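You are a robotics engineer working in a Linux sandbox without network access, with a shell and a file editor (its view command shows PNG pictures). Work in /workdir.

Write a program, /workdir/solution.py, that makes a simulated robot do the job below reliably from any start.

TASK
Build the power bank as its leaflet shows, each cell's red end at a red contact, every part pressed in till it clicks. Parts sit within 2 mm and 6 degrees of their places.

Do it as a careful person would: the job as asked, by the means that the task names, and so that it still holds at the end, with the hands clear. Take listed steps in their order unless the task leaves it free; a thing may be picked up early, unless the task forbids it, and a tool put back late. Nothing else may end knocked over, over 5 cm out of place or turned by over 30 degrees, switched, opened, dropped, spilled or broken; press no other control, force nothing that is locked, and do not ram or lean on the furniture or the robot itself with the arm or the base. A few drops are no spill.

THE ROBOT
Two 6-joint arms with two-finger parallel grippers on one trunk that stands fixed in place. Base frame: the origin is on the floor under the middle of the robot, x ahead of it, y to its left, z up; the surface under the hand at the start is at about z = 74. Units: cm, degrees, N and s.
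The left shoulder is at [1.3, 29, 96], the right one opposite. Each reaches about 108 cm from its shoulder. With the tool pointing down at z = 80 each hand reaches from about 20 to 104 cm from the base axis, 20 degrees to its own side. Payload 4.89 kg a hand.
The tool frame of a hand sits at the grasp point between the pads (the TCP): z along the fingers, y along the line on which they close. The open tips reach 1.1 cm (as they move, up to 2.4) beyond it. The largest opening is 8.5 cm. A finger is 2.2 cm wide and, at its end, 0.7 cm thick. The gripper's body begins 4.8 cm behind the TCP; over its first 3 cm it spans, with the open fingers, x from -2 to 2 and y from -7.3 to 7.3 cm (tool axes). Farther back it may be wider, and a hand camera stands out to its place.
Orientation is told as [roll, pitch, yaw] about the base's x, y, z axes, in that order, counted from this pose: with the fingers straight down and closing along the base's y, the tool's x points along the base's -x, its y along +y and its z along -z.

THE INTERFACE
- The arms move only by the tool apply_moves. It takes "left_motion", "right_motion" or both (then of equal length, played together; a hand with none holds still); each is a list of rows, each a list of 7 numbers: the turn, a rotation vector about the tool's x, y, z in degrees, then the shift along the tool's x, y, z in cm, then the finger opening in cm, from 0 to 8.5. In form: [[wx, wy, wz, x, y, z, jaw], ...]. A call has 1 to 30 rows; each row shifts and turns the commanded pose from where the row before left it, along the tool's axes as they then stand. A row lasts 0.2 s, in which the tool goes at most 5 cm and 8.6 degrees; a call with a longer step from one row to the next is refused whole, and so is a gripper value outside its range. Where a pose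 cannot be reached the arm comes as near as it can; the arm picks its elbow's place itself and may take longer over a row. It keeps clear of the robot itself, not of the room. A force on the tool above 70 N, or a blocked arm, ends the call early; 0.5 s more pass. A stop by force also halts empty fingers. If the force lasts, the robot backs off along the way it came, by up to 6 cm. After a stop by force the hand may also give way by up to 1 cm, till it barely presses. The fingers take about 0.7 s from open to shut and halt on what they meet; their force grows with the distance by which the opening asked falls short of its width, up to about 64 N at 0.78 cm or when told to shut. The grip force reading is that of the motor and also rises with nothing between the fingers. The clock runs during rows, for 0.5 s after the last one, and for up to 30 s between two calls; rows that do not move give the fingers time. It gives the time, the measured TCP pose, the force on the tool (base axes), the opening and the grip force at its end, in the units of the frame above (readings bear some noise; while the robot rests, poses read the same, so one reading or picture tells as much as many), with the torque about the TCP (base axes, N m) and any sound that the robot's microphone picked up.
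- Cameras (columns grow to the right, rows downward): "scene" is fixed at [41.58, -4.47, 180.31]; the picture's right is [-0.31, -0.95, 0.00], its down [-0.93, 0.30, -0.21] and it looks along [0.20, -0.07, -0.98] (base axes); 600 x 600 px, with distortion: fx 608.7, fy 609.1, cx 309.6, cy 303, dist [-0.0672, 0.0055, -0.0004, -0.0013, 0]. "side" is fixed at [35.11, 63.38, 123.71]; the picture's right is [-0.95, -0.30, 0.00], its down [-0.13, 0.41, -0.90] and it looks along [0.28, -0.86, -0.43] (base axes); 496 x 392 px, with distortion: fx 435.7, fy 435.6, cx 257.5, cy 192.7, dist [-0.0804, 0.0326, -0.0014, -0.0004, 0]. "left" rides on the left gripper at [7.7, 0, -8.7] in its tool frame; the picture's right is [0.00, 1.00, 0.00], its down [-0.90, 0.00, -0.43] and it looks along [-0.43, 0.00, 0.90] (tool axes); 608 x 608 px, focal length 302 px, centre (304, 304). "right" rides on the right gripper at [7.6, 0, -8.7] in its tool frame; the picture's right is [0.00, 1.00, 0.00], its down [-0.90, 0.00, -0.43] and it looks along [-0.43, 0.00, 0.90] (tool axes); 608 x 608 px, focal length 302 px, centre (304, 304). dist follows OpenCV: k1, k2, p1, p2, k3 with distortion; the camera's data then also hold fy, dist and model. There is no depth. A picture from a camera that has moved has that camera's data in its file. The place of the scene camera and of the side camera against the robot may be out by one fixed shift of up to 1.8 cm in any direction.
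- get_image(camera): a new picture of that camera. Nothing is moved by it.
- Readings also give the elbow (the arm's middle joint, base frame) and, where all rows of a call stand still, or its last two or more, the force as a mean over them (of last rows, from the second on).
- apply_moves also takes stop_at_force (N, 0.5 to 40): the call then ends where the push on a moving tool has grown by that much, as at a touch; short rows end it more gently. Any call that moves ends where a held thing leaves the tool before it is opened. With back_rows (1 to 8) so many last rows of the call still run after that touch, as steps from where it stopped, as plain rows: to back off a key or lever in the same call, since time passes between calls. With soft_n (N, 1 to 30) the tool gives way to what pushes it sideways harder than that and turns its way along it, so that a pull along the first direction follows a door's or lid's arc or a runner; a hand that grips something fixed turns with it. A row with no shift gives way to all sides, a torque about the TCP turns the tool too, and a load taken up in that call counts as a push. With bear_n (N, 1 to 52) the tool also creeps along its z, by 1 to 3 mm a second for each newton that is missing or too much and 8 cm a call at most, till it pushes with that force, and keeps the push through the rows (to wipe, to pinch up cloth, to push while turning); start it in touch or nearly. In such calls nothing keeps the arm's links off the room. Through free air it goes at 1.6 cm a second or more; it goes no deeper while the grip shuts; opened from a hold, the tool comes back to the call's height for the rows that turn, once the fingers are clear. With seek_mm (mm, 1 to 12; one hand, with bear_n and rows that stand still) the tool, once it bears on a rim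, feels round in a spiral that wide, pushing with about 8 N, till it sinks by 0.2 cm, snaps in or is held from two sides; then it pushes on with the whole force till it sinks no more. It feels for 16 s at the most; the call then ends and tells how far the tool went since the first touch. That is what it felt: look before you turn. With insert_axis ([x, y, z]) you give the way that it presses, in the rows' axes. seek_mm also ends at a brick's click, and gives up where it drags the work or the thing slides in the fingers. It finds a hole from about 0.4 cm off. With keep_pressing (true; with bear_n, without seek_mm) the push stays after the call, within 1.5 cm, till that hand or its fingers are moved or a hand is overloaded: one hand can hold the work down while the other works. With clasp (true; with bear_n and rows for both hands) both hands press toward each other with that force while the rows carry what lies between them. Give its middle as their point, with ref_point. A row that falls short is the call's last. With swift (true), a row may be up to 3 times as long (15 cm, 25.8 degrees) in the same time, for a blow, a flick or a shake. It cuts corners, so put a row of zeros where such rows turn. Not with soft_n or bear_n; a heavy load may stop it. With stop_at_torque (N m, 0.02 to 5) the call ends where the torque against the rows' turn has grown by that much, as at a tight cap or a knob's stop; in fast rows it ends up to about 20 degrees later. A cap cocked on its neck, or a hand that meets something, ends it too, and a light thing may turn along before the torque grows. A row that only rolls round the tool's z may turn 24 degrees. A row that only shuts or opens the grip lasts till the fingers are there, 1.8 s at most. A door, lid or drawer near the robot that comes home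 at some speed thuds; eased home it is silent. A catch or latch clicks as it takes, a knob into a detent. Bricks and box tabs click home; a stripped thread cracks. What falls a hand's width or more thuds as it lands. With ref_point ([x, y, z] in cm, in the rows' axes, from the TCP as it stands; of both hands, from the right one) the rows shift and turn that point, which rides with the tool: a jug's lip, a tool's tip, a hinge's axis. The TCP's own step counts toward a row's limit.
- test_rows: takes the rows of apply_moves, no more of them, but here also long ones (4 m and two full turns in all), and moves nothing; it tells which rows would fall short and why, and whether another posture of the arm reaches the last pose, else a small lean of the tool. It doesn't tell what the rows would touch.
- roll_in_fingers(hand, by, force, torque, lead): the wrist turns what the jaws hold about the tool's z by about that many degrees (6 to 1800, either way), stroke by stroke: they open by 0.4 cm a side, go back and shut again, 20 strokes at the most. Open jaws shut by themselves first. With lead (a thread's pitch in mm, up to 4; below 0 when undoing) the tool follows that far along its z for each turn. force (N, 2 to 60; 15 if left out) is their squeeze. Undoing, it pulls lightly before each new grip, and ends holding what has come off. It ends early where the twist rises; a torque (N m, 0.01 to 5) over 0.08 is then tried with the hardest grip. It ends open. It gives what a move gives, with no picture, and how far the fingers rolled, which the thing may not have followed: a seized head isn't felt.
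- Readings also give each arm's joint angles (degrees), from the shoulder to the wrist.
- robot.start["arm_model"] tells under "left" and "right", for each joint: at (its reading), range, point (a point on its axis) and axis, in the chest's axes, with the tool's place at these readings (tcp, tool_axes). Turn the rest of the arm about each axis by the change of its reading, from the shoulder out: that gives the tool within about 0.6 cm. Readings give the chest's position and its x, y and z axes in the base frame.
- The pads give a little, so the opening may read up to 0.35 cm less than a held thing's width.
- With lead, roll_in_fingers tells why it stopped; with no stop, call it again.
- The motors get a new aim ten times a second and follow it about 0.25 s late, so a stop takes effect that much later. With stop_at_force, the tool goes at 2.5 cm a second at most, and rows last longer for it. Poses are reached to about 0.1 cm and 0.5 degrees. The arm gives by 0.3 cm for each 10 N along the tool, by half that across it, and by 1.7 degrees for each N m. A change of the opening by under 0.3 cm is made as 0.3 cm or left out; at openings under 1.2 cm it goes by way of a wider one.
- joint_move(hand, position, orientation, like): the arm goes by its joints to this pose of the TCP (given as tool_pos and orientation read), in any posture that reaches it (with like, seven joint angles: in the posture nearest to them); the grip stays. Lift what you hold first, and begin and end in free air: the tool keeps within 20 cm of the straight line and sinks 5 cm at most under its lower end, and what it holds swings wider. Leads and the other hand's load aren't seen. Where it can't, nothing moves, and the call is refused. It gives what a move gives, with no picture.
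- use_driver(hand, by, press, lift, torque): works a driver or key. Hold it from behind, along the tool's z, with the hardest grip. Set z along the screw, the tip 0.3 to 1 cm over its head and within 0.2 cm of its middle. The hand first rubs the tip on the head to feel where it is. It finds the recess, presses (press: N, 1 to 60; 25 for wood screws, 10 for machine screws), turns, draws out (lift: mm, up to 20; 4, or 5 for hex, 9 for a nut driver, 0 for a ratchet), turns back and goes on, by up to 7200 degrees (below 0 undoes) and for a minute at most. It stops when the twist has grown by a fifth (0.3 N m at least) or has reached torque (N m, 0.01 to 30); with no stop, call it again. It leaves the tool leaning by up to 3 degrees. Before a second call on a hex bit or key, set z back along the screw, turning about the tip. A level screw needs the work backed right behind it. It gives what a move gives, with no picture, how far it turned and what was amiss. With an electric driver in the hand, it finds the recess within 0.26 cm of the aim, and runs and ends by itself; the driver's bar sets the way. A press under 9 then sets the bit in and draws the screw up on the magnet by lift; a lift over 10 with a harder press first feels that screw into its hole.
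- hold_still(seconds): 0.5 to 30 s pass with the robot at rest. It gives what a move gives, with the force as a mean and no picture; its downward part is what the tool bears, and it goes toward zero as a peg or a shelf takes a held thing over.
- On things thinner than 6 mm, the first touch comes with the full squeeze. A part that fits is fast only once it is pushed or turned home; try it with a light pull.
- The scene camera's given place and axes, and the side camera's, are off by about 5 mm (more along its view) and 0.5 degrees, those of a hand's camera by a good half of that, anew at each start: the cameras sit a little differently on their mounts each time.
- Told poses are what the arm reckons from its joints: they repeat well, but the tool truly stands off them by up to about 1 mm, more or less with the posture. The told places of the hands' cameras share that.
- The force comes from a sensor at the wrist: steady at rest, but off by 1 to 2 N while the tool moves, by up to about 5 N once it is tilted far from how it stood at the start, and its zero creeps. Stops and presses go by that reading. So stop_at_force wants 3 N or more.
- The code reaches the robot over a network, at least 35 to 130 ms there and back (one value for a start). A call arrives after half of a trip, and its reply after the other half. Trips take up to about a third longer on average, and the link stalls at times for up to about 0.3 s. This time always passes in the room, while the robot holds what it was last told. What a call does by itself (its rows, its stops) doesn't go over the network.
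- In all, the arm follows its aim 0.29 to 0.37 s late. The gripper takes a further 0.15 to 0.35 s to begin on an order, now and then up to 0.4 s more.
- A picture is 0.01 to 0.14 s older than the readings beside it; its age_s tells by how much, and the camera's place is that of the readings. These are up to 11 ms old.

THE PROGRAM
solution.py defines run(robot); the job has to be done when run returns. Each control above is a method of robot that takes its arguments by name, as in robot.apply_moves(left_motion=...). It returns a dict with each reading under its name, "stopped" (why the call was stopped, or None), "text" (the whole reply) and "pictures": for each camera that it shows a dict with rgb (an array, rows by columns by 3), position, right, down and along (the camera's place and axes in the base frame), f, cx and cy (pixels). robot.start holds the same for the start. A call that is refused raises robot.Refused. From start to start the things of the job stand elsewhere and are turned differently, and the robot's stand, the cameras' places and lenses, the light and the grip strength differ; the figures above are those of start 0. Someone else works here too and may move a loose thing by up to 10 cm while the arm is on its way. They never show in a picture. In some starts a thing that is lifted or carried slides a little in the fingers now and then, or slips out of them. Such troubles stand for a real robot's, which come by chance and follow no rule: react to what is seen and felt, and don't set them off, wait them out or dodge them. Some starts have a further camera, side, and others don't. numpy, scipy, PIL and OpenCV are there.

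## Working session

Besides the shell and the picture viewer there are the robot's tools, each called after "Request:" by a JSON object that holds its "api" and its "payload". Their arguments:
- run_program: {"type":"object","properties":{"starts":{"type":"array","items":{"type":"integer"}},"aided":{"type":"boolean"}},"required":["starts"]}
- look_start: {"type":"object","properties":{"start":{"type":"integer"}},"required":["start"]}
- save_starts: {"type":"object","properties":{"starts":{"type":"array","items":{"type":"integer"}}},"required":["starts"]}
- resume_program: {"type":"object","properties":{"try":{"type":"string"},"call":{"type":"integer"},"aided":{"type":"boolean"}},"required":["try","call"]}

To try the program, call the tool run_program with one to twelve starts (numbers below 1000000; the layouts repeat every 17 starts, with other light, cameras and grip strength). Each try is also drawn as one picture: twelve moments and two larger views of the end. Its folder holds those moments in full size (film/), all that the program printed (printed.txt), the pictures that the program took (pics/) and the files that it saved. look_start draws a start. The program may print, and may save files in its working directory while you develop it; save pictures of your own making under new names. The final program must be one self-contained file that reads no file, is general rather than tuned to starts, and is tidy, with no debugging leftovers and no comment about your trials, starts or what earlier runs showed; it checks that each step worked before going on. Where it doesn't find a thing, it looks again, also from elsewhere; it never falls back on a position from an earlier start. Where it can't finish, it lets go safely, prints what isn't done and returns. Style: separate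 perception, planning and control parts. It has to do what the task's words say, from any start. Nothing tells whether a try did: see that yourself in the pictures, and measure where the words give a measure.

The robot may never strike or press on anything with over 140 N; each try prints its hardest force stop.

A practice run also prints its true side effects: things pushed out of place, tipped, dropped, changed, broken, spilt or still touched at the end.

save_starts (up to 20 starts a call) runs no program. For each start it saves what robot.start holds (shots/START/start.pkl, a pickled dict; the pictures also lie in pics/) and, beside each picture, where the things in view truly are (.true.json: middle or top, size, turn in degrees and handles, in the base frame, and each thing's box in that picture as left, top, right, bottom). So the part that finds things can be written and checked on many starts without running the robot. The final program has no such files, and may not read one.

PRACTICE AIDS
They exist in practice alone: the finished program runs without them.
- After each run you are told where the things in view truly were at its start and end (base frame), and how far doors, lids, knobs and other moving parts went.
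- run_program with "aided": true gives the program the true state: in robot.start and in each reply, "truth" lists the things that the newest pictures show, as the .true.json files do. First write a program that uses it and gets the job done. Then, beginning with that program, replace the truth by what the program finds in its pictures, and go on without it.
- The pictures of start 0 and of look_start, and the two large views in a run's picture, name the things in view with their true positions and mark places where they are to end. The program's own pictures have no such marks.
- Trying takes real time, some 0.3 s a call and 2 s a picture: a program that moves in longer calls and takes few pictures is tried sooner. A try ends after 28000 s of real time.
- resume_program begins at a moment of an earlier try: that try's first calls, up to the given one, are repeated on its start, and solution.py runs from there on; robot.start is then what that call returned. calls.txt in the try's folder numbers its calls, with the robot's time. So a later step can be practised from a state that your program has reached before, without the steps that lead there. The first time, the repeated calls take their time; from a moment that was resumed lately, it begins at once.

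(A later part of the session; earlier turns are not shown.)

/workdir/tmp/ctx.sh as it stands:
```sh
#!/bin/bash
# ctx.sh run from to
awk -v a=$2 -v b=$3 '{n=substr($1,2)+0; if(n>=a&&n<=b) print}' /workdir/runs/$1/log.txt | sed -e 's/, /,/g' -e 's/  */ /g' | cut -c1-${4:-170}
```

```bash
cd /workdir; sed -n 130,510p dev/p3_planning.py
```

```text
            return []
        if not part.is_shell:
            levels = (0, *part.rests, top) if part is PANE else np.arange(0.15, top + 0.5, 0.8)
            return [frame(z=table + level) for level in levels]
        tilts = [frame(roll=roll) for roll in range(-56, 57, 14)] + [frame(pitch=pitch) for pitch in (-12, -6, 6, 12)]
        return [frame(z=table + top), *(raised(tilt, table - carry(tilt, lattice(*part.box().T))[:, 2].min()) for tilt in tilts)]

    def find(self, part, views, near, radius):
        """Where the views seem to show the stray part, as (quality, pose), best first; it can't lie inside others."""
        built = self.built_solids()
        filling, share = (self.bank_solids(-0.5), 0.1) if part.is_shell else (built, 0.3)
        results = [(quality * (1 if distance_to(filling, [part.middle(raised(pose, 0.2))]) else share), pose)
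                   for quality, pose in find_fallen(part, views, near, radius, self.room, self.lies(part), self.colours, built)]
        if part.back and all(quality < 1.5 for quality, _ in results):
            others = self.bank_solids(0.5) + [(pose, other.box(0.5)) for other, pose in self.loose_parts()]
            results += [(0.5 + score, pose) for score, pose in find_face_down(part, views, near, radius, self.room, others)]
        return distinct(results, 1.5)

    def bank_under(self, part, pose):
        """A shell that has entered its seat hides the bank but moves with it, and so tells where it is."""
        for step in LEAFLET:
            if step.part is part and part.is_shell and apart(pose, self.bank) < 1 and tilt_of(pose) < 1.5:
                if abs(pose[2, 3] - self.seat(step)[2, 3]) < step.release:
                    self.bank = frame(*pose[:2, 3], self.bank[2, 3], yaw_of(pose))

    def seat_under(self, part, pose):
        """The open step in whose seat a part lies ready to be pressed, or None."""
        steps = [step for step in LEAFLET if step not in self.done and step.part is part and self.bank is not None]
        for step, turn in product(steps, part.turns):
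            offset = inverse(self.seat(step)) @ pose @ frame(yaw=turn)
            if (step.seat[2, 3] == steps[0].seat[2, 3] and np.all(np.abs(offset[:3, 3]) < [0.2, 0.35, step.release + 0.1])
                    and abs(yaw_of(offset)) < 16 / max(1, part.half[0]) and tilt_of(offset) < 11):
                return step
        return None

    def revise(self, part, old, *new):
        """Puts new knowledge of a loose part in place of the old."""
        self.loose[part] = [*new, *(pose for pose in self.loose.get(part, [])
                                    if pose is not old and all(apart(pose, other) > 1.2 for other in new))]

    def clearings(self, part, around, but=None):
        """Bare places for a part near a point, lengthwise across the robot's front, the best first."""
        others = self.loose_solids(but) + self.bank_solids()
        length, width = np.maximum(part.half, 2.5)
        footprint = lattice(np.linspace(-length, length, 13), (-width, 0, width), 0.5)
        surround = lattice(np.linspace(-length - 1.7, length + 1.7, 15), np.linspace(-width - 2.4, width + 2.4, 7), 0.5)

        def merit(site):
            return (3 * min(distance_to(others, carry(site, footprint)), 4.5) - apart(site, frame(*around)) / 4
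                    + 20 * self.room.is_bare(carry(site, surround)).mean())

        sites = [frame(around[0] + x, around[1] + y, self.room.table, -90) for x in range(-8, 13) for y in range(-12, 15, 2)]
        return sorted(sites, key=merit, reverse=True)

    def ways_out(self, part, pose, shifts, doubt):
        """Those of the shifts that slide a part along the table past the known things, the most freeing first."""
        others = [(place, box + [[0.3, 0.3, -5], [-0.3, -0.3, 5]]) for place, box in self.loose_solids() + self.bank_solids()]
        points, middle = carry(pose, part.surface[::3]), part.middle(pose)
        least = min(distance_to(others, points), 0.8) - 0.1
        if points[:, 2].min() > self.room.table + 0.7:
            return []

        def passes(shift):
            return distance_to(others, points + shift) > least and distance_to(others, [middle + shift]) > 0

        def merit(shift):
            way = np.concatenate([points + share * shift for share in (0.5, 1)] + [ring(2, [0]) + middle + shift])
            ahead = pusher(points, -shift, 1.3)
            return (min(distance_to(others, [middle + shift]), 7) + 10 * self.room.is_bare(way).mean()
                    - np.linalg.norm(shift) / 8 - sum(doubt(frame(*share * shift) @ ahead, 1) for share in (0, 0.5, 1)))

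        shifts = [shift for shift in shifts if self.room.holds(points + shift).all()
                  and all(passes(share * shift) for share in (0, 0.1, 0.3, 0.6, 1))]
        return sorted(shifts, key=merit, reverse=True)


class Reach:
    """What one arm can reach in the room, from the lengths of its links."""
    SPAN, SIDE_STEP, WRIST, HAND, GIRTH = 80.5, 13.4, 10.0, 24.2, 7.5

    def __init__(self, start, side, room):
        self.shoulder = np.add(start["chest position"], start["arm_model"][side]["point"][0])
        self.inward, self.room = 1 if side == "right" else -1, room
        self.park = frame(74, self.shoulder[1] + 4 * self.inward, room.table + 36)

    def heading(self, hand):
        x, y, _ = carry(hand, (0, 0, self.HAND)) - self.shoulder
        return np.degrees(np.arctan2(y, x) - self.inward * np.arcsin(min(1, self.SIDE_STEP / np.hypot(x, y))))

    def wound(self, hand):
        """The hand's yaw as the wrist comes to it without passing its stop."""
        heading = self.heading(hand)
        return heading + wrapped(yaw_of(hand) - heading)

    def allows(self, hand, points=hand_points(5)):
        """Whether the hand can be at this pose, with the arm and these points of it clear of the room."""
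        across = frame(yaw=self.heading(hand))[:3, 1]
        outward = np.cross(across, hand[:3, 2])
        outward /= np.linalg.norm(outward)
        wrist = carry(hand, (0, 0, self.HAND)) - self.WRIST * outward - self.inward * self.SIDE_STEP * across
        points = carry(hand, points)
        return (np.linalg.norm(wrist - self.shoulder) < self.SPAN and outward @ hand[:3, 0] > np.cos(np.radians(163))
                and min(wrist[1] - self.GIRTH, points[:, 1].min() - 0.3) > self.room.wall
                and wrist[2] - self.GIRTH > self.room.table + LOOSE_TOP + 2
                and not self.room.behind_leaflet(points, 0.5).any())

    def between(self, start, goal, stride=4.5, sweep=8.0):
        """Poses along the straight way, near enough together for one row each."""
        first, last = (np.r_[pose[:3, 3], self.wound(pose), pitch_of(pose), roll_of(pose)] for pose in (start, goal))
        span = last - first
        count = int(max(np.linalg.norm(span[:3]) / stride, np.abs(span[3:]).sum() / sweep)) + 1
        return [frame(*(first + span * k / count)) for k in range(1, count + 1)]

    def route(self, start, goal, level, points):
        """Corners of a way on which these points of the hand and its load stay above a level."""
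        ends = [raised(pose, max(0, level - carry(pose, points)[:, 2].min())) for pose in (start, goal)]
        leave, arrive = (frame(0.4 * (58 - pose[0, 3]), 0.4 * (-12 - pose[1, 3]), 2) @ pose for pose in ends)
        righted = [levelled(raised(pose, 2)) for pose in (leave, arrive)]
        for middle in ([], [leave], [arrive], [leave, arrive], righted):
            corners = [ends[0], *middle, ends[1]]
            poses = [pose for pair in zip(corners, corners[1:]) for pose in self.between(*pair)]
            if all(self.allows(pose, points) for pose in poses[1:-1]):
                break
        return [*corners, goal]


# ---------------------------------------------------------------- grasps for seating

@dataclass(eq=False)
class Grasp:
    pose: np.ndarray            # the part's pose, under the turn in which it will be seated
    hand: np.ndarray            # the hand's pose relative to the part
    opening: float
    cost: float
    grazes: bool                # the fingertips come down to what the part lies on


def holds_on(part):
    """Poses of the hand relative to a part with which it can be seated, as (cost, pose), the plainest first."""
    shifts = (0, -2, 2, -4, 4) if part.is_shell else (0,)
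    holds = []
    for flip, shift, pitch in product((0, 180), shifts, (0,) if part is CELL else (0, -12, 12, -24, 24)):
        drop = 1.1 * np.sin(np.radians(abs(pitch)))
        level = max(part.tip_level, min(part.bottom + 0.25, part.tip_level) + drop)
        if level < part.top - 0.15:
            hand = frame(part.grip_shift + shift, 0, level, flip, pitch) @ frame(z=fingertip(part.width))
            holds.append((flip / 300 + abs(shift) / 2 + abs(pitch) / 5, hand))
    return sorted(holds, key=lambda hold: hold[0])


def plan_grasp(reach, now, part, pose, seat, relief, doubt=lambda hand, opening: 0):
    """The best grasp on a part with which this arm can also bring it to its seat, or None.

    `doubt` gives further costs for a pose of the hand.
    """
    best = None
    for cost, hand in holds_on(part):
        if best and cost > best.cost:
            break
        if not reach.allows(seat @ hand):
            continue
        for turn, margin in product(part.turns, (part.margin, 0.7)):
            turned, opening = pose @ frame(yaw=turn), part.width + margin
            place = turned @ hand
            leeway = relief.leeway(place, opening, part.width)
            if leeway > -0.2 and all(reach.allows(raised(place, lift), hand_points(opening)) for lift in (0, 6)):
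                winding = sum(abs(reach.wound(place) - reach.wound(other)) for other in (now, seat @ hand))
                crossing = max(0, reach.inward * place[1, 3] - 12)
                total = (cost + winding / 500 + 2 * relief.crowds(place, opening) + 5 * max(0, -leeway) + crossing / 4
                         + part.margin - margin + doubt(place, opening))
                if not best or total < best.cost:
                    best = Grasp(turned, hand, opening, total, leeway < 0.1)
    return best


def plan_drag(reach, part, pose):
    """How to hook a part that lies along the wall and draw it out: (opening, first pose, last pose) or None."""
    opening = float(np.clip(2 * part.half[0] - 2, 0, 8))
    facing = levelled(pose) @ frame(yaw=90 if pose[0, 0] < 0 else -90)
    way = next((way for way in range(2, 18) if reach.allows(frame(*pose[:3, 3] + (0, way, 3)))), None)
    for (flip, pitch), shift in product(((0, -27), (0, -32), (180, 45), (180, 52)), (0, -0.35, 0.35)):
        lean = np.radians(abs(pitch))
        behind = part.half[1] + 0.3 + 1.1 * np.cos(lean) + (part.top - part.bottom) * np.tan(lean)
        tips = facing @ frame(behind, shift * opening, part.bottom + 0.25 + 1.1 * np.sin(lean), flip, pitch)
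        hook = tips @ frame(z=fingertip(opening))
        if way and reach.allows(hook, hand_points(opening)):
            return opening, hook, frame(y=way + 2.5) @ hook
    return None


# ---------------------------------------------------------------- righting a fallen part

FLIP_LEAN = 45      # how far the hands lean that pass a shell between them


@dataclass(eq=False)
class Pinch:
    hand: np.ndarray            # the hand's pose in the room
    width: float
    opening: float
    lean: float                 # the hand's pitch when it puts the part down again
    cost: float
    grazes: bool


def closings(part, pose):
    """Attitudes of a hand over a part, each with the angle between its closing line and the part's nearest axis."""
    axes = np.concatenate([(pose @ frame(yaw=turn))[:3, :3].T for turn in part.turns])
    angles = {(round(np.degrees(np.arctan2(-x, y))), round(share * np.clip(np.degrees(np.arcsin(z)), -26, 26)))
              for x, y, z in [*axes, *-axes, *ring(1, [0])[::2]] if abs(z) < 0.9 for share in (0, 1)}
    attitudes = [frame(yaw=yaw, roll=roll) for yaw, roll in sorted(angles)]
    return [(attitude, np.degrees(np.arccos(min(1, np.abs(axes @ attitude[:3, 1]).max())))) for attitude in attitudes]


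def bite(points):
    """Where fingers around x = 0 meet these points: (middle, width, level up to which they hold), or None."""
    across = points[np.abs(points[:, 0]) < 1.25, 1]
    if not len(across):
        return None
    sides = [points[(np.abs(points[:, 0]) < 0.9) & (np.abs(points[:, 1] - y) < 0.03), 2] for y in (across.min(), across.max())]
    if min(map(len, sides)) == 0:
        return None
    return (across.min() + across.max()) / 2, np.ptp(across), min((side.mean() + side.max()) / 2 for side in sides)


def best_lean(part, grip, opening):
    """The hand's pitch at which a held part is best put down to bring it nearer to upright, and the cost.

    A fuse or a shell is laid flat on either side. The button topples unless it stands straight, but will do on its side.
    """
    leans = np.arange(-25, 66, 5)
    ups = np.c_[-np.sin(np.radians(leans)), 0 * leans, np.cos(np.radians(leans))]
    upright = ups @ grip[:3, 0 if part is FUSE else 2]
    tilt = np.degrees(np.arccos(np.clip(np.abs(upright) if part is FUSE or part.is_shell else upright, -1, 1)))
    fall = (carry(grip, part.surface) @ ups.T).min(0) - (hand_points(round(opening, 1)) @ ups.T).min(0)
    scale = ([0, 6, 15, 75, 90, 105, 125], [0, 0.5, 5, 5, 2, 4, 12]) if part is BUTTON else ([0, 50, 70, 95, 115], [0, 2, 4, 4, 12])
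    cost = np.interp(tilt, *scale) + 3 * np.maximum(fall + 0.1, 0) + np.abs(leans) / 60
    return leans[np.argmin(cost)], cost.min()


def pinches(part, pose, relief, doubt):
    """Ways to take hold of a part however it lies, the best first.

    Only the head of a fuse gives a hold; if need be, a finger comes down on its blades.
    """
    points, found = carry(pose, part.surface[part.skin.colours == "red"] if part is FUSE else part.surface), []
    for (attitude, skew), pitch in product(closings(part, pose), (0, -10, -20, -30, 15, 30)):
        base = frame(*points.mean(0)) @ attitude @ frame(pitch=pitch)
        on_blades = part is FUSE and abs(base[:3, 1] @ pose[:3, 2]) > 0.4
        local = carry(inverse(base), points)
        span = min(np.ptp(local[:, 0]) / 2 + 0.5, 8)
        for share, margin in product(np.linspace(-1, 1, 11), (1.4, 0.8, 0.5, 0.3)):
            middle, width, level = bite(local - [share * span, 0, 0]) or (0, np.inf, 0)
            if width + margin > 8.5:
                continue
            hand = base @ frame(share * span, middle, level + fingertip(width))
            leeway = relief.leeway(hand, width + margin, width)
            depth = min(leeway, 0.6)
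            if depth > -0.2:
                hand = raised(hand, -max(depth, 0.15))
                lean, cost = best_lean(part, inverse(hand) @ pose, width)
                cost += (skew / 8 + np.interp(depth, [-0.2, 0.15, 0.6], [9, 1.8, 0]) + share ** 2 + abs(pitch) / 25
                         + abs(roll_of(attitude)) / 40 + 1 / margin + relief.crowds(hand, width + margin)
                         + 2 * on_blades + doubt(hand, width + margin))
                found.append(Pinch(hand, width, width + margin, lean, cost, on_blades or leeway < depth + 0.1))
    return sorted(found, key=lambda pinch: pinch.cost)


def plan_put_down(reach, part, grip, lean, sites, relief):
    """A pose of the hand, leaning so much, at which it or its load touches the table at one of these sites."""
    load = carry(grip, part.surface)
    points = np.r_[hand_points(4), load]
    for site, yaw in product(sites[:40], reach.inward * np.array([-90, 90] if part.is_shell else [-45, 0, -75, 45, 75])):
        hand = frame(yaw=yaw, pitch=lean)
        x, y, _ = site[:3, 3] - carry(hand, load).mean(0)
        hand = frame(x, y, site[2, 3] - carry(hand, points)[:, 2].min()) @ hand
        if reach.allows(hand) and all(relief.clearance(carry(hand, points) + shift) > -0.1 for shift in ring(0.8, [0])[::8]):
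            return hand
    return None


def pusher(points, shift, back):
    """The pose of the hand that stands on the ground this far behind some points, ready to give them this shift."""
    middle, ahead = points.mean(0), shift / np.linalg.norm(shift)
    x, y, _ = middle + ahead * (np.min((points - middle) @ ahead) - back)
    return frame(x, y, points[:, 2].min() + fingertip(0), np.degrees(np.arctan2(ahead[1], ahead[0])) - 90)


def plan_push(reach, part, pose, shifts, relief, doubt):
    """A pose of the shut hand behind a part and its stroke for the first of these shifts that it can make, or None."""
    points, run_up = carry(pose, part.surface), 0.5
    girth = max(high[1] for low, high in hand_blocks(0) if low[2] + fingertip(0) < np.ptp(points[:, 2]) - 0.4 * (part is CELL))
    for shift, turn in product(shifts, (0, 180)):
        hand = pusher(points, shift, girth + run_up) @ frame(yaw=turn)
        stroke = shift * (1 + run_up / np.linalg.norm(shift))
        way = [frame(*share * stroke) @ hand for share in np.linspace(0, 1, 9)]
        if doubt(hand, 0) < 1 and all(reach.allows(place) and relief.leeway(place, 0.4, 0) > -0.5 for place in way):
            return hand, stroke
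    return None


def by_its_foot(part, pose):
    """The pose of a part that lies about on its side, made quite so, and a pose of the hand that leaves its head free."""
    depth, level, width = part.foot
    heading = np.degrees(np.arctan2(-pose[1, 2], -pose[0, 2]))
    lying = frame(*carry(pose, part.skin.core), heading, -90) @ frame(*-part.skin.core)
    return lying, lying @ frame(-depth, 0, level, 180, -90) @ frame(z=fingertip(width))


def from_both_faces(shell):
    """Two poses of a hand relative to a shell, on its underside and on its top, both leaning toward the same end."""
    return [frame(x, 0, level, roll=roll) @ frame(pitch=FLIP_LEAN) @ frame(z=fingertip(shell.width))
            for x, level, roll in ((2.5, shell.top - 1.05, 180), (-2.5, 1.05, 0))]


def meeting(level, right, left):
    """The pose of a part at which both hands, posed like this relative to it, lean equally to their own sides."""
    up, across = right[:3, 2] + left[:3, 2], left[:3, 2] - right[:3, 2]
    up, across = up / np.linalg.norm(up), across / np.linalg.norm(across)
    pose = frame(57, 0, level)
    pose[:3, :3] = np.cross(across, up), across, up
    return pose


# ---------------------------------------------------------------- viewpoints

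def top_view(reach, part, hand, level):
    """A pose above a grasp from which the camera looks down on the part, the fingertips above this level."""
    above = raised(hand, level + 2.4 - hand[2, 3])
    forward = levelled(hand)[:3, 0]
    options = [(3, 5), (0, 6), (-4, 8)] if part.is_shell else [(7, 0), (4, 2), (0, 4), (-4, 6)]
    poses = [frame(*(ahead * forward + [0, 0, rise])) @ above for ahead, rise in options]
    return next((pose for pose in poses if reach.allows(pose)), raised(above, 3))


def seat_views(part, bank, over, now, thorough):
    """Poses from which the camera sees the seat past a held part, given the pose right over the seat."""
    if part is CELL:
        x, y, _ = carry(inverse(bank), over[:3, 3])
        ahead = 3 * np.sign(over[:3, 0] @ bank[:3, 0]) - x
        shifts = [bank[:3, :2] @ (ahead, side - y) for side in (-6.5, 6.5)]
    else:
        shifts = [side * levelled(over)[:3, 1] for side in (-7.5, 7.5)]
    sides = sorted((frame(*shift) @ over for shift in shifts), key=lambda pose: apart(pose, now))
    if part is CELL or part.is_shell:
        return sides if thorough or part.is_shell else sides[:1]
    return [*sides, over] if thorough else [over]


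def calibration_views(shell):
    """Hand poses turned and tilted about a shell, which reveal how the camera is mounted."""
    stations = [(-4, 5, 0, 0, 0), (4, -5, 0, 18, 0), (3, 3, 45, 0, 20), (-5, 0, 90, -12, 0), (5, 0, 90, 22, 0),
                (0, -3, 135, 0, -20), (-3, -5, 180, 0, 0), (0, 5, 180, 0, 0)]
    return [shell @ frame(x, y, 1, *attitude) @ frame(4, 0, 9) for x, y, *attitude in stations]


def survey_views(side, table, again):
    """Poses from which one hand's camera takes in its half of the table; others each time."""
    y = (-33 if side == "right" else 9) + (0, 4, -2)[again % 3]
    return [frame(x + (0, -4, 3)[again % 3], y, table + 24) for x in (52, 77)]


def search_places(table, bank, now):
    """Places beside the bank and all over the table around which a lost part is looked for, the nearest first."""
    places = [frame(x, y, table) for x in (40, 57, 75) for y in (-36, -18, 0, 18)]
    if bank is not None:
        places += [bank @ frame(x, y) for x, y in product((-6, 6), repeat=2)]
    return sorted(places, key=lambda place: apart(place, now))


def views_around(reach, now, place, height, solids):
    """Up to three poses, the TCP this high above a place, from which the camera sees it past the solids if it can."""
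    def merit(poses):
        return sum(1 - 0.6 * hidden(carry(pose, CAMERA), [place], solids)[0] for pose in poses)

    spread = max((height + 9) / 15, 1.35)
    options = [[frame(*place, yaw) @ frame(-CAMERA[0] - spread * x, spread * y, height)
                for x, y in ((10, 0), (0, 8), (0, -8))] for yaw in (yaw_of(now), 0, -90, 90, 180)]
    return max(([pose for pose in poses if reach.allows(pose) and pose[0, 3] > 30] for poses in options), key=merit)
```

```bash
cd /workdir; bash tmp/ctx.sh 041_start131 620 662 190; echo; bash tmp/ctx.sh 041_start137 490 522 170
```

```text
[620] l 5 [44.44,-7.08,83.14] [-0.1,0.3,90.0] tip 8.12 F [0.4,0.2,0.8] w 8.51 0.1 
[622] l 6 [66.03,-7.08,83.14] [0.0,0.2,89.9] tip 8.12 F [0.4,0.2,0.7] w 8.51 0.0 
[623] FIND fuse [619,621,623] 6s 1.27 [ 55.2 -14.8 74.3] t83 err [-0.1 -0.08 0.1 ] -25.6 tilt 90
[624] l 9 [55.48,-15.84,79.55] [-7.1,0.1,117.1] tip 3.21 F [0.6,0.0,1.1] w 2.2 0.0 
[624] SEIZE fuse (55.77,-15.67,76.59) y117.0 p0.0 r-7.0 w0.80 grazes True doubt 1.2
[625] l 3 [55.76,-15.69,77.0] [-7.1,0.2,117.1] tip 0.66 F [0.7,0.0,1.0] w 2.2 0.1 
[626] l 1 [55.74,-15.71,76.88] [-7.1,0.1,117.1] tip 0.54 F [0.7,0.2,1.2] w 2.2 0.1 
[627] l 1 [55.74,-15.69,76.7] [-7.1,0.1,117.1] tip 0.36 F [0.2,0.0,1.1] w 2.2 0.2 
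[628] l 1 [55.75,-15.68,76.58] [-7.1,0.1,117.1] tip 0.24 F [0.5,-0.2,1.3] w 2.2 0.1 
[629] l 1 [55.8,-15.67,76.57] [-7.0,0.1,117.1] tip 0.23 F [-0.9,0.1,5.2] w 2.2 0.8 
[630] l 3 [55.75,-15.64,76.75] [-6.8,-0.1,117.2] tip 0.42 F [0.8,1.4,6.1] w 0.0 0.1 stopped in row 1 (left hand): the force on the tool passed its limit at 74 N (the readings are from after 
[630] PRINT Setback: the left arm stopped: stopped in row 1 (left hand): the force on the tool passed its limit at 74 N (the readings are from after the stop); the commanded pose is now the 
[631] r 2 [74.01,-38.01,110.04] [-0.1,0.0,-0.1] tip 35.02 F [0.5,0.0,0.6] w 8.51 0.1 
[632] r 3 [74.01,-38.0,112.55] [-0.1,0.0,-0.1] tip 37.53 F [0.3,0.7,0.1] w 8.51 0.0 
[633] r 2 [74.0,-38.01,110.03] [-0.1,0.0,-0.1] tip 35.01 F [1.1,0.1,0.9] w 8.51 0.0 
[634] l 2 [55.78,-15.69,76.76] [-6.7,0.0,117.2] tip 0.43 F [-0.5,0.8,3.8] w 0.0 41.7 
[635] l 7 [55.51,-15.85,84.08] [-6.8,0.0,117.2] tip 7.75 F [0.3,0.3,0.4] w 0.0 42.1 
[636] l 6 [54.46,-24.15,90.94] [-0.4,0.2,89.9] tip 15.92 F [0.3,0.1,0.9] w 8.51 0.1 
[638] l 6 [41.14,-7.46,90.87] [0.0,0.2,89.9] tip 15.85 F [0.5,-0.2,1.1] w 8.51 0.0 
[640] l 7 [67.9,-7.54,90.94] [0.0,-0.1,89.9] tip 15.92 F [0.0,0.0,0.9] w 8.51 0.2 
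[641] fit grey middle shell [639,641] (44.90,-6.15,75.20) y-91.1 p-0.0 r-0.0 [0.69 0.79] err [-0. -0.05 -0.01] -0.1 tilt 0 
[641] fit grey middle shell [639,641] (44.90,-6.15,75.20) y-91.1 p-0.0 r-0.0 [0.69 0.79] err [-0. -0.05 -0.01] -0.1 tilt 0 
[641] FIND fuse [637,639,641] 13s 1.15 [ 55.3 -14.8 74.3] t81 err [-0.04 -0.09 0.09] 16.8 tilt 90 | 0.21 [ 46.6 -10.8 77.4] t63 err [2.68 0.85 0.17] 32.9 tilt 0
[642] l 6 [55.2,-20.69,83.11] [-0.1,-0.2,89.9] tip 8.09 F [0.3,0.3,1.1] w 8.51 0.2 
[644] l 5 [44.46,-7.05,83.18] [-0.1,0.0,89.9] tip 8.16 F [0.4,-0.2,1.0] w 8.51 0.2 
[646] l 6 [66.13,-7.14,83.14] [0.0,-0.1,89.9] tip 8.12 F [-0.2,0.3,0.7] w 8.51 0.0 
[647] FIND fuse [643,645,647] 3s 1.28 [ 55.2 -14.8 74.3] t83 err [-0.05 -0.08 0.1 ] -14.0 tilt 90
[648] l 15 [74.06,37.92,109.96] [-0.1,0.0,0.0] tip 34.94 F [0.1,-0.4,0.9] w 8.51 0.2 
[649] r 20 [55.44,-14.44,79.32] [0.3,0.1,134.8] tip 3.00 F [0.0,0.6,1.6] w 2.44 0.1 
[649] SEIZE fuse (55.43,-14.43,76.39) y135.0 p-0.0 r0.0 w1.06 grazes True doubt 1.2
[650] r 3 [55.48,-14.43,76.75] [0.3,0.1,134.8] tip 0.43 F [0.5,0.2,1.1] w 2.44 0.0 
[651] r 1 [55.48,-14.43,76.58] [0.3,0.1,134.8] tip 0.26 F [0.3,0.4,0.8] w 2.44 0.1 
[652] r 1 [55.48,-14.42,76.48] [0.3,0.1,134.8] tip 0.16 F [-0.1,0.1,1.0] w 2.44 0.1 
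[653] r 1 [55.47,-14.43,76.39] [0.3,0.1,134.8] tip 0.07 F [-0.9,-0.2,3.3] w 2.44 0.1 
[654] r 1 [55.48,-14.42,76.38] [0.1,0.1,134.9] tip 0.06 F [-0.7,-0.2,6.0] w 2.44 0.2 
[655] r 3 [55.55,-14.37,76.77] [0.2,0.0,134.8] tip 0.44 F [-1.8,0.1,4.7] w 0.0 42.2 stopped in row 1 (right hand): the force on the tool passed its limit at 103 N (the readings are from afte
[655] PRINT Setback: the right arm stopped: stopped in row 1 (right hand): the force on the tool passed its limit at 103 N (the readings are from after the stop); the commanded pose is now t
[656] l 2 [74.06,37.91,109.97] [0.1,0.0,0.0] tip 34.95 F [0.2,0.3,0.6] w 8.51 0.0 
[657] l 3 [74.08,37.8,112.38] [0.1,0.0,0.0] tip 37.36 F [0.3,-0.4,0.4] w 8.51 0.1 
[658] l 2 [74.02,37.98,109.99] [0.1,0.0,0.0] tip 34.97 F [-0.1,-0.3,1.4] w 8.51 0.2 
[659] r 2 [55.55,-14.37,76.77] [0.1,0.0,134.9] tip 0.44 F [-0.6,0.2,2.4] w 0.0 41.8 
[660] r 7 [55.57,-14.37,79.62] [0.0,0.1,134.9] tip 3.29 F [-0.1,0.5,0.5] w 0.0 41.9 stopped in row 3 (right hand): the held thing left the tool; the commanded pose is now the measured one
[660] PRINT Setback: the right arm stopped: stopped in row 3 (right hand): the held thing left the tool; the commanded pose is now the measured one
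[661] r 5 [60.83,-21.51,90.99] [0.1,-0.2,134.9] tip 15.97 F [0.3,0.5,0.7] w 8.51 0.1 

[490] r 1 [46.13,-16.29,80.19] [0.2,0.2,-89.9] tip 3.85 F [-0.3,-3.6,20.9] w 1.08 55.5 
[491] r 1 [46.14,-16.27,80.18] [0.3,0.2,-89.9] tip 3.84 F [-2.2,-4.4,28.4] w 1.08 56.1 
[492] r 1 [46.15,-16.25,80.17] [0.5,0.3,-89.9] tip 3.83 F [-0.7,-3.7,33.3] w 1.08 56.0 
[493] r 1 [46.15,-16.24,80.16] [0.7,0.5,-89.9] tip 3.82 F [-0.5,-3.3,40.6] w 1.08 55.4 
[494] r 3 [46.17,-16.24,80.26] [0.7,0.6,-89.9] tip 3.91 F [1.1,0.2,1.9] w 1.63 0.1 
[495] r 5 [46.04,-16.28,82.48] [-0.2,0.1,-89.9] tip 6.13 F [0.0,-0.2,-0.7] w 1.63 0.0 
[496] fit fuse [496] (45.91,-15.59,76.43) y-90.1 p0.3 r0.0 [0.71] err [ 0.01 0. -0.67] 1.9 tilt 180 
[496] fit grey middle shell [496] (45.04,-9.90,75.19) y-90.5 p0.0 r-0.0 [0.79] err [ 0.04 -0. -0.02] -0.5 tilt 0 
[497] r 2 [45.93,-15.99,82.86] [-0.2,0.1,-90.4] tip 6.53 F [0.3,-0.1,-0.9] w 0.0 45.4 
[498] r 3 [45.93,-15.99,82.86] [-0.2,0.1,-90.5] tip 6.53 F [-0.1,-0.5,-0.9] w 0.0 44.9 
[499] r 2 [45.9,-16.03,81.04] [0.0,0.0,-90.4] tip 4.71 F [-3.5,-1.2,13.9] w 0.0 46.0 
[500] r 1 [45.91,-16.04,81.02] [0.2,0.0,-90.4] tip 4.69 F [-2.2,-1.7,21.1] w 0.0 45.7 
[501] r 1 [45.94,-16.03,81.01] [0.3,0.1,-90.4] tip 4.68 F [-3.4,-1.3,29.0] w 0.0 45.3 
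[502] r 1 [45.97,-16.01,81.0] [0.5,0.2,-90.4] tip 4.67 F [-2.6,-2.3,36.3] w 0.0 46.1 
[503] r 1 [46.0,-16.0,80.99] [0.6,0.2,-90.3] tip 4.66 F [-4.6,-2.4,44.4] w 0.0 46.2 
[504] r 1 [46.0,-16.01,80.98] [0.9,0.4,-90.3] tip 4.65 F [-1.9,-1.1,51.2] w 0.0 45.0 
[505] r 1 [46.0,-16.01,80.97] [1.1,0.6,-90.3] tip 4.64 F [-0.7,-0.3,57.9] w 0.0 46.2 
[506] r 1 [46.01,-16.01,80.96] [1.2,0.6,-90.3] tip 4.63 F [-2.5,-1.1,66.1] w 0.0 46.5 
[507] r 4 [45.87,-16.12,82.26] [0.0,-0.2,-90.4] tip 5.93 F [0.0,0.3,-0.2] w 0.0 44.6 
[508] r 3 [45.87,-16.12,82.26] [0.0,-0.2,-90.4] tip 5.91 F [0.3,0.0,-0.6] w 1.6 0.0 
[509] fit fuse [509] (46.07,-15.57,76.43) y-90.5 p0.3 r-0.0 [0.71] err [-0.03 0.02 -0.67] 0.5 tilt 180 
[509] fit grey middle shell [509] (45.18,-9.88,75.17) y-90.2 p0.0 r-0.0 [0.8] err [ 0.08 -0.08 -0.04] -0.2 tilt 0 
[510] r 2 [46.03,-16.04,82.82] [0.0,-0.2,-90.4] tip 6.49 F [0.1,-0.4,-0.9] w 0.0 44.5 
[511] r 3 [46.03,-16.04,82.83] [0.0,-0.2,-90.4] tip 6.50 F [0.3,-0.4,-0.7] w 0.0 45.5 
[512] r 2 [46.11,-15.95,81.03] [0.0,0.5,-90.4] tip 4.70 F [-2.6,-0.4,14.9] w 0.0 45.8 
[513] r 1 [46.13,-15.92,81.0] [0.0,0.6,-90.4] tip 4.67 F [-3.3,-0.1,20.6] w 0.0 46.0 
[514] r 1 [46.14,-16.03,81.01] [0.2,0.6,-90.4] tip 4.68 F [-2.7,-1.6,27.7] w 0.0 45.9 
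[515] r 1 [46.16,-16.03,80.99] [0.3,0.6,-90.3] tip 4.66 F [-3.0,-2.2,35.6] w 0.0 45.8 
[516] r 1 [46.16,-15.87,80.96] [0.6,0.9,-90.4] tip 4.63 F [-1.7,0.1,42.2] w 0.0 45.7 
[517] r 1 [46.18,-16.03,80.96] [0.7,1.0,-90.4] tip 4.63 F [-2.4,0.3,50.7] w 0.0 45.7 
[518] r 1 [46.18,-16.03,80.95] [0.9,1.1,-90.4] tip 4.62 F [-1.6,-0.1,58.3] w 0.0 45.5 
[519] r 1 [46.17,-16.01,80.95] [1.2,1.1,-90.4] tip 4.62 F [1.0,-1.2,62.5] w 0.0 46.1 
[520] r 1 [46.31,-15.98,81.03] [1.4,1.2,-90.4] tip 4.70 F [0.0,-0.6,6.8] w 0.0 46.3 stopped in row 1 (right hand): the force on the tool passed its limit at 70 N (the rea
[520] PRINT Setback: the right arm stopped: stopped in row 1 (right hand): the force on the tool passed its limit at 70 N (the readings are from after the stop); the comm
[521] l 2 [73.99,38.0,110.04] [0.0,0.0,0.0] tip 33.75 F [0.1,0.5,0.4] w 3.0 0.1 
[522] l 3 [73.98,38.01,112.54] [0.0,0.0,-0.1] tip 36.25 F [0.1,0.2,0.2] w 3.0 0.1 
```

```bash
cd /workdir; bash tmp/ctx.sh 041_start137 412 490 150 | grep -v "^\[[0-9]*\] [lr] [0-9]* .* w 8.51" | head -90
```

```text
[412] fit grey middle shell [412] (45.12,-9.98,75.20) y-89.7 p0.0 r-0.0 [0.84] err [ 0.02 0.02 -0.01] 0.3 tilt 0 
[412] fit grey middle shell [412] (45.12,-9.98,75.20) y-89.7 p0.0 r-0.0 [0.84] err [ 0.02 0.02 -0.01] 0.3 tilt 0 
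[412] fit control board [412] (45.17,-17.46,76.37) y-89.8 p-0.0 r-0.0 [0.75] err [-0.03 -0.06 0.02] 0.2 tilt 0 
[412] ===== 11 fuse t=549.8
[413] l 19 [74.06,38.01,109.83] [0.0,-0.1,0.0] tip 33.54 F [0.2,0.1,0.3] w 3.0 0.1 
[414] r 15 [73.68,-26.07,80.36] [-0.2,0.1,-97.6] tip 4.03 F [0.3,0.2,-0.1] w 2.28 0.1 
[415] sight fuse 415 0.90 (74.57,-18.69,74.60) y89. | 0.90 (80.13,-18.72,74.60) y89
[416] r 3 [74.61,-19.32,80.16] [0.0,-0.3,-90.4] tip 3.83 F [-0.2,-0.4,-0.4] w 2.28 0.0 
[417] fit fuse [415,417] (74.57,-18.68,74.47) y-90.5 p0.7 r-0.1 [0.9 0.86] err [-0.03 0.01 -0.13] -0.5 tilt 0 
[417] SEIZE fuse (74.57,-19.33,78.10) y-90.5 p-0.0 r0.0 w1.10 grazes False doubt 0.4
[418] r 3 [74.57,-19.28,78.04] [0.1,-0.3,-90.4] tip 1.71 F [0.7,-0.5,-0.1] w 2.28 0.0 
[419] r 3 [74.58,-19.29,78.04] [-0.2,0.2,-90.4] tip 1.70 F [0.4,-0.3,0.0] w 1.08 55.4 
[420] r 3 [74.6,-19.39,79.62] [-0.2,0.2,-90.4] tip 3.28 F [0.3,0.2,-0.8] w 1.08 55.8 
[420] INJECT fuse
[421] r 3 [71.86,-19.07,82.2] [0.1,0.2,-90.4] tip 5.85 F [0.7,0.1,-0.3] w 1.96 0.1 the held thing left the tool (injected)
[421] PRINT Setback: the right arm stopped: the held thing left the tool (injected)
[422] l 2 [74.05,37.99,109.85] [0.0,-0.1,0.0] tip 33.56 F [-0.2,0.3,0.3] w 3.0 0.0 
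[423] l 3 [74.05,37.99,112.42] [0.0,-0.1,0.0] tip 36.13 F [0.1,0.2,0.0] w 3.0 0.1 
[424] l 2 [73.99,37.98,110.01] [0.0,0.1,-0.1] tip 33.72 F [0.2,0.1,0.3] w 3.0 0.0 
[425] r 2 [71.82,-19.0,82.18] [0.0,0.2,-90.4] tip 5.85 F [0.5,0.1,-0.3] w 0.0 44.9 
[426] r 3 [71.82,-19.0,82.18] [0.0,0.2,-90.4] tip 5.84 F [0.6,0.0,-0.3] w 2.2 0.1 
[427] r 3 [71.8,-19.0,84.61] [0.0,0.2,-90.4] tip 8.27 F [0.4,0.1,-0.7] w 2.2 0.0 
[428] r 4 [71.85,-9.41,90.93] [0.0,-0.1,-90.5] tip 15.90 F [0.7,0.1,-0.6] w 8.47 0.1 
[430] r 6 [85.07,-26.19,90.95] [0.0,-0.1,-90.5] tip 15.92 F [0.1,0.2,-0.5] w 8.47 0.0 
[432] r 7 [58.33,-25.94,90.96] [0.1,-0.1,-90.5] tip 15.93 F [0.6,-0.2,0.0] w 8.47 0.1 
[433] FIND fuse [429,431,433] 11s 0.55 [ 80. -18.7 75.3] t22 err [-0.19 0.05 -0.08] -5.1 tilt 0 | 0.32 [ 74.5 -23. 74.9] t94 err [-0.47 0.01 -0.38] 3.
[434] r 13 [74.29,-18.62,83.21] [-0.1,-0.1,-0.1] tip 8.18 F [-0.2,0.1,0.0] w 8.47 0.1 
[436] r 5 [87.69,-7.84,83.09] [-0.1,0.1,-0.1] tip 8.06 F [0.2,-0.8,-0.3] w 8.47 0.1 
[438] r 6 [87.64,-29.49,83.12] [-0.1,0.0,-0.1] tip 8.09 F [0.6,0.0,-0.4] w 8.47 0.0 
[439] FIND fuse [435,437,439] 3s 1.01 [ 80.2 -18.7 75.3] t0 err [-0.01 -0. -0.06] 0.1 tilt 0
[440] r 15 [80.16,-19.3,81.03] [0.0,-0.2,-89.7] tip 4.70 F [0.5,-0.3,0.3] w 2.32 0.1 
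[440] SEIZE fuse (80.19,-19.35,78.10) y-89.9 p-0.0 r0.0 w1.10 grazes False doubt 0.4
[441] r 3 [80.19,-19.28,78.11] [0.0,-0.1,-89.7] tip 1.78 F [0.3,0.0,-0.1] w 2.32 0.2 
[442] r 3 [80.22,-19.28,78.12] [0.1,-0.1,-90.2] tip 1.78 F [1.8,0.0,0.0] w 1.12 55.5 
[443] r 3 [80.22,-19.37,79.56] [0.0,-0.1,-90.2] tip 3.22 F [0.1,0.2,-0.6] w 1.12 55.6 
[444] r 15 [44.38,-15.97,82.18] [-0.2,0.1,-89.7] tip 5.84 F [0.6,-0.3,-0.4] w 1.12 55.9 
[445] fit fuse [445] (44.34,-15.41,78.60) y-89.6 p0.3 r-0.2 [0.79] err [ 0.05 -0.02 -0.1 ] 0.4 tilt 5 inhand (-0.55,-0.02,-3.58) y0.1 p0.2 r0.0
[445] fit grey middle shell [445] (45.14,-10.00,75.18) y-89.7 p0.0 r-0.0 [0.81] err [ 0.04 0. -0.03] 0.3 tilt 0 
[445] fit grey middle shell [445] (45.14,-10.00,75.18) y-89.7 p0.0 r-0.0 [0.81] err [ 0.04 0. -0.03] 0.3 tilt 0 
[446] r 2 [44.25,-16.01,82.32] [0.1,-0.4,-89.7] tip 5.98 F [0.5,0.3,-0.3] w 1.12 55.4 
[447] r 2 [44.23,-16.02,81.04] [0.1,-0.4,-89.7] tip 4.70 F [0.2,-0.5,0.1] w 1.12 55.8 
[448] fit fuse [448] (44.22,-15.49,77.45) y-89.6 p-0.0 r0.1 [0.81] err [ 0.02 0.01 -0.15] 0.4 tilt 4 inhand (-0.56,-0.01,-3.58) y0.1 p0.4 r-0.0
[448] fit grey middle shell [448] (45.14,-10.00,75.18) y-89.8 p0.0 r-0.0 [0.82] err [ 0.04 0. -0.03] 0.2 tilt 0 
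[449] r 2 [44.24,-16.04,80.83] [0.1,-0.4,-90.2] tip 4.49 F [0.2,0.2,0.3] w 1.12 55.9 
[450] r 3 [44.27,-16.13,80.82] [0.1,-0.4,-90.2] tip 4.48 F [0.3,-0.1,-0.1] w 1.12 55.7 
[451] r 3 [44.23,-16.05,80.83] [0.1,-0.4,-90.2] tip 4.49 F [0.3,-0.3,-0.1] w 1.12 55.5 
[452] r 3 [44.22,-16.03,80.82] [0.1,-0.4,-89.7] tip 4.48 F [0.5,-0.4,-0.6] w 1.12 56.0 
[453] r 3 [44.23,-16.04,80.83] [0.1,-0.4,-89.7] tip 4.49 F [0.3,0.0,-0.3] w 1.12 55.8 
[454] r 3 [44.29,-16.01,80.84] [0.1,-0.4,-89.7] tip 4.50 F [0.1,-0.3,-0.4] w 1.12 55.9 
[455] r 3 [44.31,-16.09,80.87] [0.1,-0.4,-89.7] tip 4.53 F [-0.1,0.0,0.0] w 1.12 55.6 
[456] r 3 [44.27,-16.0,80.85] [0.1,-0.4,-90.2] tip 4.51 F [0.1,-0.3,-0.4] w 1.12 55.9 
[457] r 3 [44.26,-16.03,80.85] [0.1,-0.4,-90.2] tip 4.51 F [0.5,-0.2,-0.1] w 1.12 55.9 
[458] r 1 [44.29,-16.03,80.62] [0.1,-0.4,-90.2] tip 4.28 F [0.3,-1.2,2.0] w 1.12 55.8 
[459] r 1 [44.3,-16.06,80.53] [0.1,-0.4,-90.1] tip 4.19 F [-0.4,-1.2,5.7] w 1.12 56.3 
[460] r 1 [44.3,-16.07,80.46] [0.1,-0.3,-90.1] tip 4.12 F [-0.7,-1.1,9.5] w 1.12 55.8 
[461] r 1 [44.28,-16.06,80.41] [0.3,-0.4,-90.2] tip 4.07 F [0.6,-3.2,14.6] w 1.12 55.3 
[462] r 1 [44.31,-16.04,80.4] [0.3,-0.4,-90.2] tip 4.06 F [-0.4,-3.5,21.1] w 1.12 55.5 
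[463] r 1 [44.3,-15.99,80.17] [0.4,-0.3,-90.2] tip 3.83 F [-0.1,-3.7,21.6] w 1.12 55.3 
[464] r 1 [44.33,-16.01,79.89] [0.3,-0.2,-90.1] tip 3.55 F [-1.6,-1.1,19.4] w 1.12 56.2 snap 
[465] r 3 [44.34,-16.03,79.95] [0.4,-0.1,-90.1] tip 3.60 F [1.0,0.2,1.0] w 1.67 0.1 
[466] r 5 [44.23,-16.07,82.53] [-0.1,-0.3,-89.7] tip 6.18 F [0.1,-0.1,-0.5] w 1.67 0.1 
[467] r 3 [44.27,-22.54,81.82] [-0.3,0.2,-89.6] tip 5.53 F [0.3,0.6,0.1] w 2.96 0.1 
[468] fit grey middle shell [468] (45.15,-9.93,75.18) y-89.8 p0.0 r-0.0 [0.81] err [ 0.05 -0.03 -0.03] 0.2 tilt 0 
[468] fit grey middle shell [468] (45.15,-9.93,75.18) y-89.8 p0.0 r-0.0 [0.81] err [ 0.05 -0.03 -0.03] 0.2 tilt 0 
[468] fit fuse [468] (44.33,-15.44,76.40) y-90.1 p-0.0 r-0.0 [0.91] err [ 0.03 -0.04 -0.1 ] -0.1 tilt 3 
[468] ===== 12 fuse t=637.9
[469] r 11 [79.82,-25.48,80.37] [0.2,0.1,-92.9] tip 4.04 F [0.3,-0.1,0.3] w 2.28 0.0 
[470] sight fuse 470 0.52 (75.34,-22.70,74.60) y87.
[471] r 5 [74.87,-30.39,80.32] [0.1,0.1,-92.8] tip 3.99 F [0.5,0.0,0.4] w 2.28 0.1 
[472] sight fuse 472 0.81 (74.96,-23.00,74.60) y84.
[473] r 3 [74.91,-23.63,80.16] [0.1,0.0,-95.5] tip 3.83 F [0.3,-0.6,-0.1] w 2.28 0.1 
[474] fit fuse [472,474] (74.94,-23.00,73.74) y-95.5 p0.7 r-0.0 [0.85 0.64] err [ 0.04 -0.01 -0.76] 0.5 tilt 180 
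[474] SEIZE fuse (74.88,-23.65,77.56) y-95.5 p-0.0 r0.0 w1.10 grazes False doubt 0.4
[475] r 3 [74.88,-23.64,77.57] [0.1,0.1,-95.5] tip 1.24 F [0.0,-0.1,0.4] w 2.28 0.1 
[476] r 3 [74.88,-23.64,77.56] [0.1,0.1,-95.5] tip 1.22 F [-0.1,-0.3,0.3] w 1.08 55.8 
[477] r 3 [74.88,-23.66,79.1] [0.1,0.1,-95.5] tip 2.76 F [0.8,-0.2,-0.6] w 1.08 55.2 
[478] r 14 [46.07,-16.08,82.24] [0.0,0.0,-89.9] tip 5.90 F [0.4,0.1,-0.5] w 1.08 55.9 
[479] fit fuse [479] (46.08,-15.25,78.67) y-89.9 p0.0 r-0.0 [0.67] err [-0.02 0.15 -0.53] 0.1 tilt 180 inhand (-0.83,0.01,-3.57) y-0.0 p0.0 r-0.0
[479] fit grey middle shell [479] (45.13,-9.95,75.18) y-89.8 p0.0 r-0.0 [0.78] err [ 0.03 -0.06 -0.03] 0.2 tilt 0 
[479] fit grey middle shell [479] (45.13,-9.95,75.18) y-89.8 p0.0 r-0.0 [0.78] err [ 0.03 -0.06 -0.03] 0.2 tilt 0 
[480] r 2 [46.11,-16.25,82.24] [0.0,0.1,-89.9] tip 5.90 F [0.3,0.0,-0.3] w 1.08 56.0 
[481] r 2 [46.01,-16.32,81.0] [0.0,0.0,-89.9] tip 4.66 F [0.3,0.0,0.1] w 1.08 56.2 
[482] fit fuse [482] (46.00,-15.46,77.43) y-89.9 p0.1 r0.0 [0.63] err [ 0. 0.24 -0.47] 0.1 tilt 180 inhand (-0.86,-0.01,-3.57) y-0.0 p0.1 r0.0
[482] fit grey middle shell [482] (45.15,-9.94,75.19) y-89.8 p-0.0 r-0.0 [0.79] err [ 0.05 -0.04 -0.02] 0.2 tilt 0 
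[483] r 2 [46.09,-16.27,80.87] [0.0,0.0,-89.9] tip 4.53 F [0.0,-0.2,0.2] w 1.08 55.8 
[484] r 3 [46.08,-16.29,80.82] [0.0,0.0,-89.9] tip 4.48 F [0.2,-0.3,-0.2] w 1.08 55.4 
[485] r 1 [46.09,-16.32,80.61] [0.0,0.0,-89.9] tip 4.27 F [0.0,0.3,0.1] w 1.08 55.5 
[486] r 1 [46.09,-16.28,80.31] [0.0,0.0,-89.9] tip 3.97 F [0.2,-0.3,0.3] w 1.08 55.8 
[487] r 1 [46.1,-16.3,80.21] [0.1,0.1,-89.9] tip 3.87 F [-0.3,-0.4,3.5] w 1.08 55.2 
[488] r 1 [46.12,-16.3,80.2] [0.1,0.1,-89.9] tip 3.86 F [-1.9,-1.3,11.0] w 1.08 55.3 
```

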